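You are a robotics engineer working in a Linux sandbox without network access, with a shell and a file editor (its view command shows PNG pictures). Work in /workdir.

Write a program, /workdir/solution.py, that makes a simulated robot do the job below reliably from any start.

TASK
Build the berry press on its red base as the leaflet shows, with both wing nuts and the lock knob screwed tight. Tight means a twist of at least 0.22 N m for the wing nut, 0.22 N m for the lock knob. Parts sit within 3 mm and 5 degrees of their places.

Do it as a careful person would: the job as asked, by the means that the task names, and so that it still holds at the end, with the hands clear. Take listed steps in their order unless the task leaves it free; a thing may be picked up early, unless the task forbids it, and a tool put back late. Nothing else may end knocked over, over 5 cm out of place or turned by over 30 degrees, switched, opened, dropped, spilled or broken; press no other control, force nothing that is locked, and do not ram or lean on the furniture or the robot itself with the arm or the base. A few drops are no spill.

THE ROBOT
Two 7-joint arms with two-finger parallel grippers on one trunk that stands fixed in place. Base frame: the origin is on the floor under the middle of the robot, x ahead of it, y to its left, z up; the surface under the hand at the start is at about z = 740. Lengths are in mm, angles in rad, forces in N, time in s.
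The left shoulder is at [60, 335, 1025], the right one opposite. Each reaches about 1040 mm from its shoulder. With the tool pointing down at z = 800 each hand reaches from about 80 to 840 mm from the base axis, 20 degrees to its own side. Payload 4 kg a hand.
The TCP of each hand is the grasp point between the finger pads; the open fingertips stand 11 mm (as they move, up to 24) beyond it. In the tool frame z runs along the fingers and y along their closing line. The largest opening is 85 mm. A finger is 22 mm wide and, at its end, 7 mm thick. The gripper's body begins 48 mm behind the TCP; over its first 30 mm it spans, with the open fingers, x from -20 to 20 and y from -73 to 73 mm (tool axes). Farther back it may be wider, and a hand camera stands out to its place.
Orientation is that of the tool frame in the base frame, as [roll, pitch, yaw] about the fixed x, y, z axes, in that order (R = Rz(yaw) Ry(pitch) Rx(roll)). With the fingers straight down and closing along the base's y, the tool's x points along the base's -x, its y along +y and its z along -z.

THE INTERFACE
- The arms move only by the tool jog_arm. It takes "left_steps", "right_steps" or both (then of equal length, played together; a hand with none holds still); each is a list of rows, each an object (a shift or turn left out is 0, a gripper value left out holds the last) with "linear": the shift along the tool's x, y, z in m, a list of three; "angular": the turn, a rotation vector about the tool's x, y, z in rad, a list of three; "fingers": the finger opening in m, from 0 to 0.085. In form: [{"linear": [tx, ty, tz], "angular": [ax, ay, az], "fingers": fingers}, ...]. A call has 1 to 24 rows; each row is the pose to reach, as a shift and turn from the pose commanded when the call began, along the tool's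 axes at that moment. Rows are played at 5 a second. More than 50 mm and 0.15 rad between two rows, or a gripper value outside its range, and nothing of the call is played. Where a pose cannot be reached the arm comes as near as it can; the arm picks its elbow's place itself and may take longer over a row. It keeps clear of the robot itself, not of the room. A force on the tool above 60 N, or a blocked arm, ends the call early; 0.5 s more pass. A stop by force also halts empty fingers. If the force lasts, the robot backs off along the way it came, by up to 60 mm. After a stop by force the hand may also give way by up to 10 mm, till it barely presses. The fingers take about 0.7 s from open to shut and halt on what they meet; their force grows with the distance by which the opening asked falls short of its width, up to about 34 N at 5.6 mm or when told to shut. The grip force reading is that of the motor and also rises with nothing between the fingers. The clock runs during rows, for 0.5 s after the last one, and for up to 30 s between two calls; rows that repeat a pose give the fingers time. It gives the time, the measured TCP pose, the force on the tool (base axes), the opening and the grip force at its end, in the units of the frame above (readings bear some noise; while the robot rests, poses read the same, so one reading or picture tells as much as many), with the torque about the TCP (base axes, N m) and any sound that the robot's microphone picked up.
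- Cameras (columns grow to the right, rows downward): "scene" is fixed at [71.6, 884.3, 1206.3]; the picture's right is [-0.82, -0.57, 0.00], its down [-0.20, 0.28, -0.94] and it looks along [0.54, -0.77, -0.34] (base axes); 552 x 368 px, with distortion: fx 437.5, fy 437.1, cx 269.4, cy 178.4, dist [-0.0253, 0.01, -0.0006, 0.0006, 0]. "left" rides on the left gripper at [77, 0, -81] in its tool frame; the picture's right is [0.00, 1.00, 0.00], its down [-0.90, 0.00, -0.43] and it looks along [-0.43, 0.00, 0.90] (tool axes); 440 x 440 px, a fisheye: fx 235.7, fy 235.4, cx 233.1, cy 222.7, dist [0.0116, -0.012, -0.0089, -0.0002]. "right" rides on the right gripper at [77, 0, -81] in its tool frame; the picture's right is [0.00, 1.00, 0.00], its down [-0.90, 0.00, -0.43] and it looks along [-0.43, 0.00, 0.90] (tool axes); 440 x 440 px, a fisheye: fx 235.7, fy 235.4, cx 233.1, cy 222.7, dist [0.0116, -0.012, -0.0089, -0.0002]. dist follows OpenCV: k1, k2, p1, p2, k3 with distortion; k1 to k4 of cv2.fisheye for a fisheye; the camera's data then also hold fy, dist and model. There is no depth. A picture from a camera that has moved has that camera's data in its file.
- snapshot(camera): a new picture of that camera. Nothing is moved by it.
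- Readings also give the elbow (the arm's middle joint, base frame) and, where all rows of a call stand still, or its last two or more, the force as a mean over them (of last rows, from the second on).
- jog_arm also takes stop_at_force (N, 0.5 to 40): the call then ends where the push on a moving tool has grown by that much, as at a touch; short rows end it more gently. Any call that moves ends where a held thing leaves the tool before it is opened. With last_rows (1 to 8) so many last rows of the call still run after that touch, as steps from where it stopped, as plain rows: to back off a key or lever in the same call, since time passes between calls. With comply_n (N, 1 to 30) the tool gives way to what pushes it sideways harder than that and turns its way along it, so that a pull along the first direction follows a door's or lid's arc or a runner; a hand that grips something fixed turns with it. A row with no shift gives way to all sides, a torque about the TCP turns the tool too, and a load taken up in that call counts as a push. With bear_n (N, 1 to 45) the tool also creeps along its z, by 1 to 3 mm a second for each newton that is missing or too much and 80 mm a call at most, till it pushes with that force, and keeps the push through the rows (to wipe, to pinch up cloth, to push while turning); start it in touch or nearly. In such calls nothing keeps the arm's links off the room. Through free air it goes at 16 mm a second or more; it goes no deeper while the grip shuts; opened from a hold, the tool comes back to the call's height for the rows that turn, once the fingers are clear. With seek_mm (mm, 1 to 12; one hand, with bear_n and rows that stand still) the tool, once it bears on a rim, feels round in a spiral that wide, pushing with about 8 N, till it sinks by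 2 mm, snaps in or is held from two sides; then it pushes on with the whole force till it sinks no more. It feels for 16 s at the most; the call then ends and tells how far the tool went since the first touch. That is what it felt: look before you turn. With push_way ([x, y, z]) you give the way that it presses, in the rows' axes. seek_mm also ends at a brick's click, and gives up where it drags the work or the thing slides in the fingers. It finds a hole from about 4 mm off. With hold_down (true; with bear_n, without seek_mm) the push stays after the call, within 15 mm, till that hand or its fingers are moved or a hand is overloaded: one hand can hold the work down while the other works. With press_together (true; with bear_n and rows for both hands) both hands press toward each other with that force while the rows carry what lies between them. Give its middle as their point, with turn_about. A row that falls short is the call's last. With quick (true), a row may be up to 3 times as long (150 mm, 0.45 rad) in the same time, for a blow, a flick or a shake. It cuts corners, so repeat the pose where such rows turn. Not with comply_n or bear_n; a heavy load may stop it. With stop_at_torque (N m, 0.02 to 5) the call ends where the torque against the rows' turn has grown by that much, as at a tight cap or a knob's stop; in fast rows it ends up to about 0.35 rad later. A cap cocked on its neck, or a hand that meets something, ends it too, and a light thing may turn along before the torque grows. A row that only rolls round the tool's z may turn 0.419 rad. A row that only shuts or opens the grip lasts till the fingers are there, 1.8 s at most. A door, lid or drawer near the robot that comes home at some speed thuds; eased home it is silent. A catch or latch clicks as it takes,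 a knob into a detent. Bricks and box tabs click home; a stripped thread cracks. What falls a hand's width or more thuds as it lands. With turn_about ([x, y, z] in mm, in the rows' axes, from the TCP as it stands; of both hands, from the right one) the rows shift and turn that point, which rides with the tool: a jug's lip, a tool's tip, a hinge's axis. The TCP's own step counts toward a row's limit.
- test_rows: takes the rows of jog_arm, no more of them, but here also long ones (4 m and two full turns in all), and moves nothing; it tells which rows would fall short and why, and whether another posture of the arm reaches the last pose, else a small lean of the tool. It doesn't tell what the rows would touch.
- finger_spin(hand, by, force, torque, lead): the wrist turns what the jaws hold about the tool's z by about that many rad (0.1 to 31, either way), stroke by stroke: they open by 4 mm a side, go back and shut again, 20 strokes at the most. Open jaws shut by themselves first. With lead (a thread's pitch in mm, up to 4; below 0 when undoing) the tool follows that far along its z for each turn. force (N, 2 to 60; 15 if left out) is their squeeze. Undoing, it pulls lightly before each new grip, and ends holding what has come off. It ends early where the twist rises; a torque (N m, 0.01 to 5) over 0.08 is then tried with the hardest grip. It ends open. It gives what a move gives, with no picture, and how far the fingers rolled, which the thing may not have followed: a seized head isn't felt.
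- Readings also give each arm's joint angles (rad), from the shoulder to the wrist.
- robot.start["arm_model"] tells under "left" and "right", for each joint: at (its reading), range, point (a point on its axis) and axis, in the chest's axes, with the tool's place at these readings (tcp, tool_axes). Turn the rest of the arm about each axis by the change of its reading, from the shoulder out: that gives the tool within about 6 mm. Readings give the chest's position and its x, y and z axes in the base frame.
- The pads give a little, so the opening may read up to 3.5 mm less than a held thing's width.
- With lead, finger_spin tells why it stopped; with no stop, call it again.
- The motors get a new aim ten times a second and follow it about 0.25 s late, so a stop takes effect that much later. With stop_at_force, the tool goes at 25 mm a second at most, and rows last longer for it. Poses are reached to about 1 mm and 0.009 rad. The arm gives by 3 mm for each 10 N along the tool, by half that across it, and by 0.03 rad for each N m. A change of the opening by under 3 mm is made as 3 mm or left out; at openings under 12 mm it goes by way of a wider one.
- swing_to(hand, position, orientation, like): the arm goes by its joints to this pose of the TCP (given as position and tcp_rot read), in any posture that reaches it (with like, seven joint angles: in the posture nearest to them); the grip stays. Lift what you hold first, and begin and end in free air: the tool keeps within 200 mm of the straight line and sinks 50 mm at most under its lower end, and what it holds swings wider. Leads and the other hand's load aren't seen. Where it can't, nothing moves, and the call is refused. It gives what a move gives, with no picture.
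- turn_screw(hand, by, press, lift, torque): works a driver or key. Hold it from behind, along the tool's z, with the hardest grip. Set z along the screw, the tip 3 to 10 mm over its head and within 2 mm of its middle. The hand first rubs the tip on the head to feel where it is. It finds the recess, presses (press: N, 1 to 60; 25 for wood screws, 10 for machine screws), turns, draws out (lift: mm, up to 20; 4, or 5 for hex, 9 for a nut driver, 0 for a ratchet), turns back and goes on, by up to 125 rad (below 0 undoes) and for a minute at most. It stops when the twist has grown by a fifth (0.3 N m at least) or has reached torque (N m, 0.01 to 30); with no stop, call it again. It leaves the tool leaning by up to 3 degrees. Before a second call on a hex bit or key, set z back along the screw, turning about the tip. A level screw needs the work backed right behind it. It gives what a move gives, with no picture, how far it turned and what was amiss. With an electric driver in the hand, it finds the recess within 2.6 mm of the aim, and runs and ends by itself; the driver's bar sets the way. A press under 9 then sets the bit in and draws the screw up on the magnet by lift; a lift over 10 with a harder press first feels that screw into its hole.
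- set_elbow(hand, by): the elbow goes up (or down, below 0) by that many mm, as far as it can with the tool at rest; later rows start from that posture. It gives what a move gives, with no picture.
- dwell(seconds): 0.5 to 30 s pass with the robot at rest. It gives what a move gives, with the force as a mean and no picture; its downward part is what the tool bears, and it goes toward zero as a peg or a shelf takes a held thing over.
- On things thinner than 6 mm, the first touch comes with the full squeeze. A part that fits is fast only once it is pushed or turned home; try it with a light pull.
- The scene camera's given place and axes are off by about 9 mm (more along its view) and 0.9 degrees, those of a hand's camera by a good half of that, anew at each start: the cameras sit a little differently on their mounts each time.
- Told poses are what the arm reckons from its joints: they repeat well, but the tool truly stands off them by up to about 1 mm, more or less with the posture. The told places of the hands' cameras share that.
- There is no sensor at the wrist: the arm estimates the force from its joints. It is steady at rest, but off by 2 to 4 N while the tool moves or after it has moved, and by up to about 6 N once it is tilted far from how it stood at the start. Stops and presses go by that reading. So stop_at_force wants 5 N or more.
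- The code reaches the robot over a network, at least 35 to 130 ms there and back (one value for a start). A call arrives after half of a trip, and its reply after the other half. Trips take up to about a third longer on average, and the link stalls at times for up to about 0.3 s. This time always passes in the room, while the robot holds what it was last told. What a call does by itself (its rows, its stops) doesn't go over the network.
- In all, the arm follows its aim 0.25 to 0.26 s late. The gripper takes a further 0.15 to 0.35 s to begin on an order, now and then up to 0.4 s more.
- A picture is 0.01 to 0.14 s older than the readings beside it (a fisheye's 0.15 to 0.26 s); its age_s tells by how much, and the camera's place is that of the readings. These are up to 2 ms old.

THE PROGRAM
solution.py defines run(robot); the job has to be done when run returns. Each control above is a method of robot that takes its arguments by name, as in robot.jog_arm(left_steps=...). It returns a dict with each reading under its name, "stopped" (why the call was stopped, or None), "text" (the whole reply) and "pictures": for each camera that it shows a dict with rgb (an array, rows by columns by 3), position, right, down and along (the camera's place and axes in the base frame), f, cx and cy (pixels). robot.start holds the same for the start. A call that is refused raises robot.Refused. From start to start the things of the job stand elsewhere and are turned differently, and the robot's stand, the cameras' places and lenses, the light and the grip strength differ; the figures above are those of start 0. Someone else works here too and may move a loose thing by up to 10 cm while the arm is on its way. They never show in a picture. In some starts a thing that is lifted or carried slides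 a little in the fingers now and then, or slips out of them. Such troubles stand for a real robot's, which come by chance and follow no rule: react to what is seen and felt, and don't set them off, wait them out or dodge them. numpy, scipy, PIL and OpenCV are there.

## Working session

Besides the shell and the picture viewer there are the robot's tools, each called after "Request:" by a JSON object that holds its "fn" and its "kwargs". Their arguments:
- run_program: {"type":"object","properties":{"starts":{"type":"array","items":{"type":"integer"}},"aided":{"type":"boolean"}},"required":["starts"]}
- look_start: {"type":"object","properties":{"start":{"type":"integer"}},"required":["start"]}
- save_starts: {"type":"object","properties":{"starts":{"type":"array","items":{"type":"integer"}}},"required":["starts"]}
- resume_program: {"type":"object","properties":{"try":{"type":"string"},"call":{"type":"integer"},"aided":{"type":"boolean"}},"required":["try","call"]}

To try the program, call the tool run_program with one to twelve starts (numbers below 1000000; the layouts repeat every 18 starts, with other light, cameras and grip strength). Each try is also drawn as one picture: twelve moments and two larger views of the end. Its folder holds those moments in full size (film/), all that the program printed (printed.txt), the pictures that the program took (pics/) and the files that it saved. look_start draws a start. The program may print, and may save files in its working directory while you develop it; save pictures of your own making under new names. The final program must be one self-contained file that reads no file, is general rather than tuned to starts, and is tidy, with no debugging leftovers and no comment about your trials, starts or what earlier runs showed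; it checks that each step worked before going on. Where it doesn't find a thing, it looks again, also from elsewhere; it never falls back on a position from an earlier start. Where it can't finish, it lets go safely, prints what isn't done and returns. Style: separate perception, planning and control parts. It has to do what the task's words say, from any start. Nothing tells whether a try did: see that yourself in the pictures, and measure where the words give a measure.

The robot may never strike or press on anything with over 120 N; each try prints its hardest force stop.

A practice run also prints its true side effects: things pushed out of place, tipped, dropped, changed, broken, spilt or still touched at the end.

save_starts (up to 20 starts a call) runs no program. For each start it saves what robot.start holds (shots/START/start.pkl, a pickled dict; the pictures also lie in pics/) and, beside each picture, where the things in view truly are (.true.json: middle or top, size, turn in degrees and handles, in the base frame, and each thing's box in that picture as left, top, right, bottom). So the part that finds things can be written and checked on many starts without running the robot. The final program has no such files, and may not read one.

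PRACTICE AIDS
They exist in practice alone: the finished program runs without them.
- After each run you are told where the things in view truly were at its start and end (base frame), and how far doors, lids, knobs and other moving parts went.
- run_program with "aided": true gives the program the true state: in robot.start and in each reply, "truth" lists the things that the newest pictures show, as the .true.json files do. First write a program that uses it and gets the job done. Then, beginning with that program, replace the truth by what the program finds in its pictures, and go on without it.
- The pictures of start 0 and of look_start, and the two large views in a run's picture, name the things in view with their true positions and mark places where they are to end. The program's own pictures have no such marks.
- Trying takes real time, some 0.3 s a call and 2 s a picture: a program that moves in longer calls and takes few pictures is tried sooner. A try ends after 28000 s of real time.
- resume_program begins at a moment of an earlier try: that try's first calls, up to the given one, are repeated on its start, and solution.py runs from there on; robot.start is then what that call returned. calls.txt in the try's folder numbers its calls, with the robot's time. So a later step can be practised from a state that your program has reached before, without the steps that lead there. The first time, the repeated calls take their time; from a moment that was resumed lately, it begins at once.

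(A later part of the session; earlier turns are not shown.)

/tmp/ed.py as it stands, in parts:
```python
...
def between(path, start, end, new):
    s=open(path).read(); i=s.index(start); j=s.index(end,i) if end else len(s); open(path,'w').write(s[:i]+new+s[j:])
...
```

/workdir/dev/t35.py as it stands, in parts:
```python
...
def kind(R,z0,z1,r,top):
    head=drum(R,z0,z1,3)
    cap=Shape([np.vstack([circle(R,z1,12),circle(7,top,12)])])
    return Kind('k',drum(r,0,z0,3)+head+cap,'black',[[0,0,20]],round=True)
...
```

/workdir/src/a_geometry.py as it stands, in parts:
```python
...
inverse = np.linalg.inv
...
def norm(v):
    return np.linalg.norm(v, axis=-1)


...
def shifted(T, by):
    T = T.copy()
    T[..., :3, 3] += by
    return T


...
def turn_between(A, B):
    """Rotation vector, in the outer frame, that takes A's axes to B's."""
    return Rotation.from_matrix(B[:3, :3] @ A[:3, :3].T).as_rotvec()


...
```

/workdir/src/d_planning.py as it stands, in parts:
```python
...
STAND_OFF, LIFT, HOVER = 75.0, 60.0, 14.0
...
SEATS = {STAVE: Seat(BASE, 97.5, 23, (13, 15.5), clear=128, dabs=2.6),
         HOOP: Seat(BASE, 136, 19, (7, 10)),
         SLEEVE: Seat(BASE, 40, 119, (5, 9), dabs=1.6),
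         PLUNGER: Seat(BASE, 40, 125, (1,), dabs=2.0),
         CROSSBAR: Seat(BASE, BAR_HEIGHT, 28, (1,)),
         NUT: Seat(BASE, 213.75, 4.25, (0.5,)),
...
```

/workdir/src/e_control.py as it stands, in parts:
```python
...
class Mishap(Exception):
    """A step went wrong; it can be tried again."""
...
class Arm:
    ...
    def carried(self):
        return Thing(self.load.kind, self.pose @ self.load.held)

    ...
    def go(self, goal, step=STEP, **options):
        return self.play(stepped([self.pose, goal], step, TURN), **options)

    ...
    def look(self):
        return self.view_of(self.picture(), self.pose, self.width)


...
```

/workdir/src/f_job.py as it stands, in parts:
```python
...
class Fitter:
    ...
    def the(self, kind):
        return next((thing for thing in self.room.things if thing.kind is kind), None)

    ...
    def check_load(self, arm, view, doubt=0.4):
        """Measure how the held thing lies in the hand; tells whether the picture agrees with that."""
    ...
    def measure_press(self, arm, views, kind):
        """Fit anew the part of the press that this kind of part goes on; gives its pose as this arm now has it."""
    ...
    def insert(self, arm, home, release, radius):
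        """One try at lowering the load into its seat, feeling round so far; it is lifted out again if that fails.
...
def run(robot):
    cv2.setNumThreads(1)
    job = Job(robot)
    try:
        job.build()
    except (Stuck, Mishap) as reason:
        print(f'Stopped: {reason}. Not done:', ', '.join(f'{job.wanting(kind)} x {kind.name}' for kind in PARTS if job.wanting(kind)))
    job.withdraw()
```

```bash
cd /workdir; cat src/e_control.py; cat dev/build.py; cat dev/wrap.py
```

```text
# ======================================================================================
# Control: the arms, their travel through the room, and looking around
# ======================================================================================

class Mishap(Exception):
    """A step went wrong; it can be tried again."""


class Load:
    """A thing in a hand: its pose in the tool frame, the width that is held, the opening that frees it,
    and the tool's pose when it was taken."""

    def __init__(self, kind, held, width, opening, taken_at):
        self.kind, self.held, self.width, self.opening, self.taken_at = kind, held, width, opening, taken_at

    @property
    def grasp(self):
        return Grasps([inverse(self.held)], [self.width], [self.opening], [0.0])


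class Arm:
    """One arm: its readings, its camera, and what it holds. Moves start from the measured pose."""

    def __init__(self, robot, side):
        self.robot, self.side, self.chain = robot, side, Chain(robot.start, side)
        self.mount, self.gain = CAMERA, np.ones(3)
        self.load, self.parked = None, False
        self.read(robot.start)

    def read(self, reply):
        def reading(name):
            return np.array(reply[f'{self.side}_{name}'], float)

        self.pose = pose(reading('position'), Rotation.from_euler('xyz', reading('tcp_rot')).as_matrix())
        self.posture, self.width = reading('joint angles'), float(reading('gripper_width'))
        self.moment, self.stopped = reading('moment'), reply.get('stopped')

    @property
    def load_points(self):
        if not self.load:
            return np.zeros((0, 3))
        skin = self.load.kind.skin
        return carry(self.load.held, skin[::len(skin) // 200 + 1])

    @property
    def carried(self):
        return Thing(self.load.kind, self.pose @ self.load.held)

    @property
    def holds(self):
        return bool(self.load) and self.width > 0.4 * self.load.width

    def jog(self, moves, fingers=None, **options):
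        """One call of rows, given as poses in the tool frame; tells whether it ran to its end."""
        rows = [{'linear': (T[:3, 3] / 1000).tolist(), 'angular': turn_between(np.eye(4), T).tolist()} for T in moves]
        for row in rows if fingers is not None else ():
            row['fingers'] = float(min(fingers, 85)) / 1000
        try:
            self.read(self.robot.jog_arm(**{f'{self.side}_steps': rows}, **options))
        except self.robot.Refused as refusal:
            raise Mishap(f'the move was refused ({refusal})') from None
        return not self.stopped

    def play(self, path, fingers=None, **options):
        """Jog through the poses; tells whether the hand got to the last one."""
        for part in np.array_split(path, (len(path) + 23) // 24) if len(path) else ():
            if not self.jog(inverse(self.pose) @ part, fingers, **options):
                return False
            if norm((self.pose - part[-1])[:3, 3]) > 6.5:
                return False
        return True

    def go(self, goal, step=STEP, **options):
        return self.play(stepped([self.pose, goal], step, TURN), **options)

    def roll(self, angle, step=ROLL, **options):
        """Turn the hand about its fingers' axis."""
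        angles = np.linspace(0, angle, int(abs(angle) / step) + 2)[1:]
        return self.jog([pose(turn=Z * a) for a in angles], **options)

    def grip(self, width):
        for _ in range(3):
            before = self.width
            self.jog([np.eye(4)] * 2, width)
            if abs(self.width - width) < 2 or abs(self.width - before) < 1:
                break

    def seek(self, radius):
        """Press the load down and feel round for the hole that it belongs in."""
        self.jog([np.eye(4)] * 3, bear_n=8, seek_mm=radius, push_way=(-Z @ self.pose[:3, :3]).tolist())

    def dab(self, depth, spacing):
        """Touch the load down all round where it has stuck, till it sinks by `depth`."""
        stuck = self.pose
        for aside in spacing * np.vstack([circle(1, 0, 6), circle(1.9, 0, 10, 0.3)]):
            self.play([shifted(self.pose, 4 * Z), shifted(stuck, aside + 4 * Z)])
            if self.go(shifted(stuck, aside - min(depth, 6) * Z), 1.5, stop_at_force=7) or not self.holds:
                self.go(shifted(stuck, aside - depth * Z), 4, stop_at_force=10)
                break

    def swing(self, goal, posture, halvings=3):
        """Go to a pose by the joints, in shorter legs where that is refused; tells whether the hand got there."""
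        R = goal[:3, :3]
        angles = [np.arctan2(R[2, 1], R[2, 2]), np.arctan2(-R[2, 0], np.hypot(R[0, 0], R[1, 0])), np.arctan2(R[1, 0], R[0, 0])]
        try:
            self.read(self.robot.swing_to(hand=self.side, position=goal[:3, 3].tolist(), orientation=[float(a) for a in angles],
                                          like=posture.tolist()))
        except self.robot.Refused as refusal:
            self.stopped, half = str(refusal), (self.posture + posture) / 2
            legs = (self.chain.forward(half[None])[0][0], half), (goal, posture)
            return halvings > 0 and all(self.swing(*leg, halvings - 1) for leg in legs)
        return not self.stopped

    def rest(self, seconds=0.5):
        self.read(self.robot.dwell(seconds=seconds))

    def picture(self):
        self.rest()
        return self.robot.snapshot(camera=self.side)['pictures'][self.side]

    def view_of(self, picture, tool, width):
        view = View(picture, camera_pose(picture, tool, self.mount), [(round(width), tool)])
        view.gain = self.gain
        return view

    def look(self):
        return self.view_of(self.picture(), self.pose, self.width)


class Crew:
    """Both arms; one works while the other is parked."""

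    def __init__(self, robot):
        self.arms = [Arm(robot, side) for side in SIDES]
        self.room = Room(guess_table(robot.start['pictures'].values()), self.arms)

    def travel(self, arm, goal, posture, onward=(), fingers=None):
        for other in self.arms:
            if other is not arm:
                self.park(other)
        arm.parked = False
        self.follow(arm, goal, posture, onward, fingers)

    def follow(self, arm, goal, posture, onward=(), fingers=None):
        width = round(max(arm.width, fingers or 0))
        route = self.room.route(arm, goal, posture, onward, width)
        path = self.room.way_to_the_open(arm, width) if route is None else None
        if path is not None and arm.play(path):
            route = self.room.route(arm, goal, posture, onward, width)
        if route is None or not (arm.play(route[0], fingers) and all(arm.swing(*stop) for stop in route[1])):
            if not arm.load or route is None or arm.holds:
                self.room.failures.append(onward[0] if len(onward) else goal)
            raise Mishap('no free route' if route is None else f'halted on the way ({arm.stopped})')
        if fingers is not None and abs(arm.width - fingers) > 2:
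            arm.grip(fingers)

    def park(self, arm):
        if not arm.parked:
            self.follow(arm, *self.room.homes[arm])
            arm.parked = True


class Lookout:
    """Takes the hands' cameras where they are needed and keeps the room's things up to date."""

    STATIONS = [(-190, 450), (60, 450), (60, 225), (-190, 225), (-190, 0), (60, 0),
                (60, -225), (-190, -225), (-190, -430), (60, -430)]

    def __init__(self, crew):
        self.crew, self.room, self.arms = crew, crew.room, crew.arms
        self.fixed, self.doubted, self.rounds = [], [], 0

    @property
    def missing(self):
        present = [thing.kind for thing in self.room.things] + [arm.load.kind for arm in self.arms if arm.load]
        return {kind: count - present.count(kind) for kind, count in STOCK.items() if count > present.count(kind)}

    def visit(self, way):
        """Go to a vantage and take a picture there; nothing if that fails."""
        if way is None:
            return []
        try:
            self.crew.travel(way.arm, way.tool, way.posture, fingers=85)
        except Mishap:
            return []
        return [(way.arm, way.arm.picture(), way.arm.pose)]

    def tour(self, stations):
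        """Pictures from over the stations; each arm takes those that are nearer to it."""
        eyes = carry(self.room.table.pose, stations)
        nearest = np.argmin([norm(eyes - arm.chain.shoulder) for arm in self.arms], axis=0)
        shots = []
        for k, arm in enumerate(self.arms):
            for eye in eyes[nearest == k]:
                shots += self.visit(self.room.overhead([arm], eye))
        return shots

    def views_of(self, shots):
        views = [arm.view_of(picture, tool, 85) for arm, picture, tool in shots]
        for view in views:
            view.balance(self.room.table.pose)
        return views

    def first_survey(self):
        """Find the cameras' places on the hands, the table, and all that is on it."""
        room = self.room
        room.floor = TABLE_Z + 235
        shots = self.tour([(*station, 365) for station in self.STATIONS])
        for arm in self.arms[::-1]:
            middle = np.clip(carry(inverse(room.table.pose), arm.chain.shoulder + 450 * X)[:2], [-200, -300], [-100, 300])
            for shift in lattice([-50, 50], [0, -110, 110], [380]):
                if sum(shot[0] is arm for shot in shots) < 7:
                    shots += self.visit(room.overhead([arm], carry(room.table.pose, np.r_[middle, 0] + shift)))
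            arm.mount = calibrate_mount([picture for owner, picture, _ in shots if owner is arm])
        room.floor = TABLE_Z
        room.table.fit(self.views_of(shots), [20, 20, 0.01, 1e-4, 1e-4, 0.05], widths=(8, 6, 4, 3, 2, 1))
        views = self.views_of(shots)
        for arm in self.arms:
            arm.gain = np.median([view.gain for view, shot in zip(views, shots) if shot[0] is arm], axis=0)
        room.things = [find_leaflet(views, room.table)]
        self.search_table(views)
        self.search_hiders(set(self.missing) - {REST})
        for bar in [thing for thing in room.things if thing.kind is CROSSBAR and REST in self.missing]:
            room.things += find_rest(bar, views, room.table, room.things)

    def search_table(self, views):
        self.search(views, self.room.table.pose @ pose([-70, 0, 0]), TABLE_HALF + [-45, 25], 3.0)

    def search(self, views, window, half, cell):
        """Check the loose things in a window against new views, then look there for what is missing."""
        room = self.room
        for thing in room.without(*self.fixed):
            if thing.kind in PARTS and (abs(carry(inverse(window), thing.middle)[:2]) < half).all():
                fresh = best_fit(thing.kind, thing.pose, views, room.without(thing))
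                room.things = room.without(thing) + [fresh] * int(fresh.score > least_score(fresh))
        phantoms = [thing for thing in self.doubted if sum(norm(thing.middle - other.middle) < 12 for other in self.doubted) > 2]
        room.things += find_things(views, window, half, cell, self.missing, room.table, room.things + phantoms)
        for thing in room.without(*self.fixed):
            settle(thing, room.without(thing))

    def around(self, target, distance, count, skip=()):
        """Views of a spot from several sides."""
        shots, eyes = [], []
        for _ in range(count):
            way = self.room.viewpoint(self.arms, target, distance, eyes, skip)
            eyes += [way.eye] if way else []
            shots += self.visit(way)
        return self.views_of(shots)

    def search_near(self, spot):
        spot = np.r_[spot[:2], TABLE_Z]
        views = self.around(spot, 320, 3)
        if views:
            self.search(views, pose(spot), np.array([150, 150]), 2.0)

    def search_everywhere(self, kind):
        """Look for a missing thing: all over the table, then closely round the things that may hide it."""
        self.rounds += 1
        self.doubted = self.doubted if self.rounds % 2 else []
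        shift = 45 * heading(2.4 * self.rounds) + 380 * Z
        self.search_table(self.views_of(self.tour([shift + [x, y, 0] for x, y in self.STATIONS])))
        self.search_hiders({kind})

    def search_hiders(self, kinds):
        for kind in (BASE, RACK, HOOP, CROSSBAR, SLEEVE, PLUNGER):
            for hider in [thing for thing in self.room.without(*self.fixed) if thing.kind is kind and kinds & set(self.missing)]:
                self.search_near(hider.middle)
import glob,sys
src=''.join(open(f).read() for f in sorted(glob.glob('/workdir/src/[a-z]_*.py')))
open('/workdir/dev/sol.py','w').write(src)
if len(sys.argv)>1: open('/workdir/solution.py','w').write(src+''.join(open(f).read() for f in sys.argv[1:] if f!='-'))


# ---------------- dev wrapper (never in the final program) ----------------
import os, pickle, time, traceback, warnings, glob
warnings.simplefilter('ignore')
np.set_printoptions(suppress=True, precision=1, linewidth=250)
START = int(os.getcwd().split('start')[1].split('_')[0]) if 'start' in os.getcwd() else -1
KINDS = {k.name: k for k in [*STOCK, LEAFLET, TABLE]}
NAMES = {'base':'base','stave':'stave','hoop':'hoop','sleeve':'sleeve','plunger':'plunger','crossbar':'crossbar','nut':'wing nut','handle':'handle','knob':'lock knob','rack':'rack','rest':'rest'}
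class D: n = 0; t = 0; truth = []; job = None; looks = []; depth = 0; resume = None; all_truth = {}; t0 = time.process_time()
def log(*a):
    with open('log.txt', 'a') as f: print(f'[{D.n} {D.t:.0f}s]', *a, file=f)
def tilt(T): return round(np.degrees(np.arccos(np.clip(-T[2, 2], -1, 1))))
def vs(thing):
    c = [t for t in D.truth if NAMES.get(t['name'].split()[-1]) == thing.kind.name]
    if not c: return 'no truth'
    t = min(c, key=lambda t: norm(t['centre'] - thing.middle))
    yaw = np.degrees(np.arctan2(thing.pose[1, 0], thing.pose[0, 0]))
    return f"est-true {thing.middle - t['centre']} tilt {np.degrees(np.arccos(np.clip(thing.pose[2,2],-1,1))):.0f}/{t['tilt']} yaw {yaw:.0f}/{t['yaw']:.0f}"
class Proxy:
    def __init__(s, robot): s.r = robot; s.Refused = robot.Refused; s.start = robot.start
    def __getattr__(s, name):
        def call(**kw):
            reply = getattr(s.r, name)(**kw)
            D.n += 1; D.t = reply.get('time_s', D.t); D.reply = reply
            if reply.get('truth'): D.truth = reply['truth']
            side = kw.get('hand') or ('left' if 'left_steps' in kw else 'right' if 'right_steps' in kw else None)
            with open('calls.log', 'a') as f:
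                opts = {k: (np.round(v, 2).tolist() if not isinstance(v, (str, bool)) else v) for k, v in kw.items() if 'steps' not in k and k not in ('like', 'orientation')}
                more = ''
                if side:
                    g = lambda k: np.array(reply[f'{side}_{k}'])
                    more = f"{side[0]} {len(kw.get(side + '_steps', []))} p{g('position')} F{g('contact_force')} M{g('moment').tolist()} w{g('gripper_width')}/{g('grasp_force')} q7 {g('joint angles')[6]}"
                print(D.n, f'{D.t:.1f}', name, opts or '', more, (reply.get('stopped') or '')[:110], file=f)
            return reply
        return call
def things_state(things): return [(t.kind.name, t.pose.copy(), t.support, t.colour, t.shown) for t in things]
def save_state(job, name):
    st = dict(call=D.n, start={k: v for k, v in job.arms[0].robot.start.items() if k != 'truth'}, table=job.room.table.pose, things=things_state(job.room.things),
              fitted=[job.room.things.index(t) for t in job.fitted if t in job.room.things], tight=[job.room.things.index(t) for t in job.tight], views=[t.views[:3] if t not in job.fitted else [] for t in job.room.things],
              arms=[(a.mount, a.gain, a.parked, None, a.load and (a.load.kind.name, a.load.held, a.load.width, a.load.opening)) for a in job.arms])
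    st['views'] = [[v.__dict__ for v in vs_] for vs_ in st['views']]
    pickle.dump(st, open(f'state_{D.n}.pkl', 'wb')); log('STATE', name, f'cpu {time.process_time() - D.t0:.0f}')
def load_state(robot, st):
    now = robot.start; robot.start = st['start']; job = Job(robot); D.n = st['call']
    job.room.table.pose = st['table']
    for (n, T, su, co, sh), views in zip(st['things'], st['views']):
        t = Thing(KINDS[n], T); t.support, t.colour, t.shown = su, co, sh; job.room.things.append(t)
        for d in views: v = View.__new__(View); v.__dict__.update(d); v.margin = 0.; t.views.append(v)
    job.fitted.extend(job.room.things[k] for k in st['fitted']); job.tight.extend(job.room.things[k] for k in st['tight'])
    for a, (m, g, p, aim, load) in zip(job.arms, st['arms']):
        a.mount, a.gain, a.parked = m, g, p
        a.load = load and Load(KINDS[load[0]], *load[1:], np.eye(4)); a.rest()
    return job
def after(cls, name, say):
    old = getattr(cls, name)
    def new(*a, **k):
        r = old(*a, **k); m = say(r, *a, **k)
        if m: log(m)
        return r
    setattr(cls, name, new)
def before(cls, name, say):
    old = getattr(cls, name)
    def new(*a, **k):
        m = say(*a, **k)
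        if m: log(m)
        return old(*a, **k)
    setattr(cls, name, new)
def keep_look(view, arm):
    arm.rest()
    d = {k: v for k, v in view.__dict__.items()}
    d['rgb'] = cv2.imencode('.png', view.rgb)[1]
    pickle.dump(dict(call=D.n, view=d, side=arm.side, tool=arm.pose, things=things_state(D.job.room.things), truth=D.truth,
                     load=arm.load and (arm.load.kind.name, arm.load.held, arm.load.width)), open('looks.pkl', 'ab'))
after(Arm, 'look', keep_look)
before(Mishap, '__init__', lambda s, m: 'MISHAP ' + m)
before(Job, 'fetch', lambda s, p: f'FETCH {p.thing.kind.name} at {p.thing.middle} {p.arm.side} tilt {tilt(p.tool)} w {p.width} cost {p.cost:.1f} direct {getattr(p, "direct", None)} moves {len(p.moves)} {(p.moves[-1] @ p.tool - p.tool)[:3, 3]}')
after(Job, 'confirm', lambda r, s, arm, t: f' confirm moved {norm(carry(r, t.middle) - t.middle):.1f} turn {np.degrees(norm(turn_between(np.eye(4), r))):.1f} {vs(t)}')
_fih = fit_in_hand
def fit_in_hand(kind, T, tool, *a, **k):
    t = _fih(kind, T, tool, *a, **k)
    log(f' in hand support {t.support:.2f} shown {t.shown:.2f} moved {(t.middle - carry(T, kind.middle)) @ tool[:3, :3]} turn {np.degrees(turn_between(T, t.pose)) @ tool[:3, :3]} {vs(t)}'); return t
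_fst = fit_standing
def fit_standing(parts, *a):
    t = _fst(parts, *a); log(f' press support {t.support:.2f} shown {t.shown:.2f} moved {(t.pose - parts[0].pose)[:3, 3]} at {t.pose[:2, 3]}'); return t
_fot = fit_on_thread
def fit_on_thread(kind, T, *a):
    t = _fot(kind, T, *a); log(f' on thread score {t.score:.2f} shown {t.shown:.2f} moved {t.middle - carry(T, kind.middle)} {vs(t)}'); return t
_wr = Job.wrench
def _wrench(arm, o):
    n = D.n; r = _wr(arm, o); log(f' WRENCH {r} calls {D.n - n} {vs([t for t in D.job.fitted if t.kind is NUT][-1])}'); return r
Job.wrench = staticmethod(_wrench)
before(Job, 'find_on_thread', lambda s, arm, t, top, doubt: f' turns {s.turns[t]:.1f}' + ' DOUBT' * int(doubt))
def _cap(s, *a, **k):
    if D.t > 3600: raise Stuck('dev time cap')
before(Job, 'advance', _cap)
before(Room, 'way_to_the_open', lambda s, arm, w: f'TO THE OPEN {arm.side} {arm.posture}')
after(Room, 'hemmed_in', lambda r, s, t, b: r and f'HEMMED {t.kind.name} {t.middle}')
before(Job, 'release', lambda s, arm, *a: f' release at {arm.carried.middle} tool tilt {tilt(arm.pose)} F {D.reply.get(arm.side + "_contact_force")}')
before(Job, 'set_down', lambda s, arm, *a: 'SET DOWN')
before(Lookout, 'search_near', lambda s, spot, *a: f'SEARCH NEAR {spot}')
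before(Lookout, 'search_everywhere', lambda s, kind: f'SEARCH EVERYWHERE {kind.name}')
after(Lookout, 'search', lambda r, s, *a: f' missing { {k.name: n for k, n in s.missing.items()} }')
_fos = fit_on_seat
def fit_on_seat(kind, T, views, others):
    t = _fos(kind, T, views, others); log(f' on seat support {t.support:.2f} shown {t.shown:.2f} views {len(views)} misfit {misfit(kind, t.pose, T):.2f} moved {t.middle - carry(T, kind.middle)} {vs(t)}'); return t
before(Job, 'shove', lambda s, p: f'SHOVE {p.thing.kind.name} at {p.thing.middle} {p.arm.side} tilt {tilt(p.tool)} slide {p.moves[-1][:3, 3]} to {carry(p.end, p.thing.kind.middle)}')
after(Room, 'best_twist', lambda p, *a: f'TWIST {p and (p.arm.side, tilt(p.tool), p.posture)}')
after(Arm, 'seek', lambda r, s, radius: f' SEEK {radius} {(s.stopped or "")[30:60]}')
after(Job, 'fit', lambda r, s, kind: save_state(s, kind.name))
after(Lookout, 'first_survey', lambda r, s: save_state(D.job, 'survey'))
def plan(job): job.build()
def summary():
    L = open('log.txt').read().splitlines()
    print(' | '.join((l.split('] ', 1)[1].replace('MISHAP ', '').replace('the ', '').strip()[:34] if 'left the tool' not in l else 'SLIP') for l in L if 'MISHAP' in l or ' turns' in l or 'DROP' in l)[:500], f'| {D.t:.0f}s')
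def run(robot):
    cv2.setNumThreads(1)
    robot = Proxy(robot)
    try:
        if D.resume:
            job = D.job = load_state(robot, pickle.load(open(D.resume, 'rb')))
            Lookout.first_survey = lambda s: None
        else:
            job = D.job = Job(robot)
        plan(job)
        job.withdraw()
    except Stuck as e:
        log('STUCK', e); print('STUCK', e); job.withdraw()
    except Exception:
        log(traceback.format_exc()); print('CRASH', traceback.format_exc()[-300:])
    log(f'END cpu {time.process_time() - D.t0:.0f}'); summary()
```

```bash
cd /workdir; cat > /tmp/e1.py <<'EOF'
import sys
sys.path.insert(0,'dev'); from ed import *
between(F, '    def insert(self, arm, home, release, radius):', '        arm.go(tool_at(seat.entry + 7), 8, stop_at_force=20)', '''    def insert(self, arm, home, release, radius):
        """One try at lowering the load into its seat, feeling round where it sticks; it is lifted out again if that fails.
        Tells whether the hand is done with it: it is down, or it has slipped out and may have dropped in."""
        load, seat = arm.load, SEATS[arm.load.kind]
        goal = self.the(seat.on).pose @ home

        def tool_at(height):
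            tool = shifted(goal, Z * height) @ inverse(load.held)
            if norm(turn_between(arm.pose, tool)) > 0.4:
                raise Mishap(f'the {load.kind.name} has swung in the hand')
            return tool

        def height():
            return (arm.carried.pose - goal)[2, 3]

        if seat.clear > seat.entry + HOVER:  # a stave shows best before it sinks between the others
            self.check_load(arm, arm.look())
            arm.go(tool_at(seat.entry + HOVER), stop_at_force=9)
        view = arm.look()
        if not arm.holds:
            return True
        self.check_load(arm, view)
        goal = self.measure_press(arm, [view], load.kind) @ home
''')
EOF
cat dev/ed.py; python3 /tmp/e1.py; sed -n 180,228p src/f_job.py
```

```text
import re
def sub(path, old, new, count=1):
    s=open(path).read(); assert s.count(old)>=1, (path, old[:60]); assert count!=1 or s.count(old)==1, ('many', old[:60]); open(path,'w').write(s.replace(old,new))
def between(path, start, end, new):
    s=open(path).read(); i=s.index(start); j=s.index(end,i) if end else len(s); open(path,'w').write(s[:i]+new+s[j:])
A,B,C,P,E,F=['/workdir/src/'+n for n in ('a_geometry.py','b_models.py','c_perception.py','d_planning.py','e_control.py','f_job.py')]
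        self.check_seated(arm, thing, home)
        self.fitted.append(thing)
        return True

    def insert(self, arm, home, release, radius):
        """One try at lowering the load into its seat, feeling round where it sticks; it is lifted out again if that fails.
        Tells whether the hand is done with it: it is down, or it has slipped out and may have dropped in."""
        load, seat = arm.load, SEATS[arm.load.kind]
        goal = self.the(seat.on).pose @ home

        def tool_at(height):
            tool = shifted(goal, Z * height) @ inverse(load.held)
            if norm(turn_between(arm.pose, tool)) > 0.4:
                raise Mishap(f'the {load.kind.name} has swung in the hand')
            return tool

        def height():
            return (arm.carried.pose - goal)[2, 3]

        if seat.clear > seat.entry + HOVER:  # a stave shows best before it sinks between the others
            self.check_load(arm, arm.look())
            arm.go(tool_at(seat.entry + HOVER), stop_at_force=9)
        view = arm.look()
        if not arm.holds:
            return True
        self.check_load(arm, view)
        goal = self.measure_press(arm, [view], load.kind) @ home
        arm.go(tool_at(seat.entry + 7), 8, stop_at_force=20)
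        if arm.go(tool_at(max(seat.entry - 6, release)), 2, stop_at_force=10) and height() > release + 1:
            arm.go(tool_at(release), 4, stop_at_force=10)
        for _ in range(2):  # the handle sinks twice: over the stud, then over the square
            stuck_at = height()
            if stuck_at > release + 1.5 and arm.holds:
                arm.dab(stuck_at - release, seat.dabs) if seat.dabs else arm.seek(radius)
            if height() > stuck_at - 4:
                break
        view = arm.look()
        if not arm.holds:
            return True
        agreed = self.check_load(arm, view)
        foot = carry(arm.carried.pose, load.kind.corners)
        foot = foot[foot[:, 2] < foot[:, 2].min() + 3.5].mean(0)
        if agreed and height() < release + 2 and (load.kind is not STAVE or norm((foot - goal[:3, 3])[:2]) < 6):
            return True
        arm.go(shifted(arm.pose, Z * (seat.clear - height())), 10)
        return False

    def check_seated(self, arm, thing, home):
        """See that a part sits at its place on the press, from more sides if the first look leaves a doubt."""
```

```bash
cd /workdir; python3 - <<'EOF'
import sys
sys.path.insert(0,'dev'); from ed import *
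sub(F, "    except (Stuck, Mishap) as reason:\n", "    except Exception as reason:\n")
EOF
cd dev; python3 build.py; python3 unused.py; awk 'length>150' ../src/*.py; (time python3 dry.py 1) 2>&1 | tail -8; grep -n "class Seat" -A48 ../src/d_planning.py | head -90
```

```text
once: ['__add__', '__bool__', '__getitem__', '__len__']
1 shots 9 survey 36s total 675s cpu 61 swings 8 short 0 stave:r52/w36/c-0.9>38 stave:l19/w36/c2.3>70 stave:l20/w36/c2.4>70 stave:l30/w36/c2.5>60 stave:l38/w36/c3.2>52 stave:r38/w36/c3.6>52 stave:l20/w36/c4.3>70T stave:r20/w12/c-2.3>20 stave:l20/w36/c4.0>70T stave:l30/w12/c0.5>30 hoop:l0/w19/c0.2>0 leeve:r12/w5/c0.6>12 unger:r24/w31/c-0.2>24 ssbar:r25/w10/c-0.1>24 g nut:r0/w44/c3.5>90 TWl15 g nut:r0/w44/c4.1>90 TWr0 andle:r12/w23/c0.6>12  knob:l24/w29/c1.2>24 TWl12

real	0m43.872s
user	1m1.185s
sys	0m0.633s
247:class Seat:
248-    """Where a part goes: `on` what, how high over that thing's origin, how far above this it first
249-    meets the press (`entry`) and is clear of it all round, and where the hand may let go (the first is best).
250-    A long part tilts rather than slides where it sticks; it is dabbed down at spots `dabs` apart."""
251-
252-    def __init__(self, on, height, entry, releases, clear=None, dabs=None):
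253-        self.on, self.height, self.entry, self.releases, self.dabs = on, height, entry, releases, dabs
254-        self.clear = clear or entry + HOVER
255-
256-    def places(self, seats, costs):
257-        """The poses in which to let go over these seats, their costs, and the rise from there to the hover."""
258-        places = np.concatenate([shifted(seats, Z * release) for release in self.releases])
259-        return places, np.concatenate([costs + k for k in range(len(self.releases))]), self.clear - self.releases[0]
260-
261-
262-SEATS = {STAVE: Seat(BASE, 97.5, 23, (13, 15.5), clear=128, dabs=2.6),
263-         HOOP: Seat(BASE, 136, 19, (7, 10)),
264-         SLEEVE: Seat(BASE, 40, 119, (5, 9), dabs=1.6),
265-         PLUNGER: Seat(BASE, 40, 125, (1,), dabs=2.0),
266-         CROSSBAR: Seat(BASE, BAR_HEIGHT, 28, (1,)),
267-         NUT: Seat(BASE, 213.75, 4.25, (0.5,)),
268-         HANDLE: Seat(CROSSBAR, 70, 29, (1,)),
269-         KNOB: Seat(CROSSBAR, 95.5, 3.5, (0.5,))}
270-PARTS = list(SEATS)
271-
272-
273-def seats_of(kind, carrier):
274-    if kind is STAVE:
275-        spots = [pose(turn=Z * k * np.pi / 4) @ pose(X * SLOT_RADIUS) for k in range(8)]
276-    elif kind is NUT:
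277-        spots = [pose(X * x, Z * k * np.pi / 8) for x in (POST_X, -POST_X) for k in range(8)]
278-    else:
279-        spots = [np.eye(4)]
280-    return shifted(carrier.pose @ np.array(spots), Z * SEATS[kind].height)
281-
282-
283-class Twist:
284-    """How a nut or knob is turned: how far it sinks, the height of its centre when it is down, the fingers' opening,
285-    how far their tips may pass that centre, the hand's possible rolls, and half a stroke.
286-    A fork turns about the tool's axis and is lifted between strokes; a grip turns about the thread's."""
287-
288-    def __init__(self, sink, centre, opening, depths, rolls, window, fork):
289-        self.sink, self.centre, self.opening = sink, centre, opening
290-        self.depths, self.rolls, self.window, self.fork = depths, rolls, window, fork
291-
292-    def turned(self, tool, centre, angle):
293-        return turned(tool, angle * (tool[:3, 2] if self.fork else -Z), centre)
294-
295-    def rehearsal(self, tool, centre):
```

```bash
cd /workdir; python3 dev/build.py -; cp solution.py dev/solution_v11.py; python3 dev/build.py dev/wrap.py; df -h /workdir | tail -1
```

```text
/dev/vda        252G   14G   68G  18% /
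```

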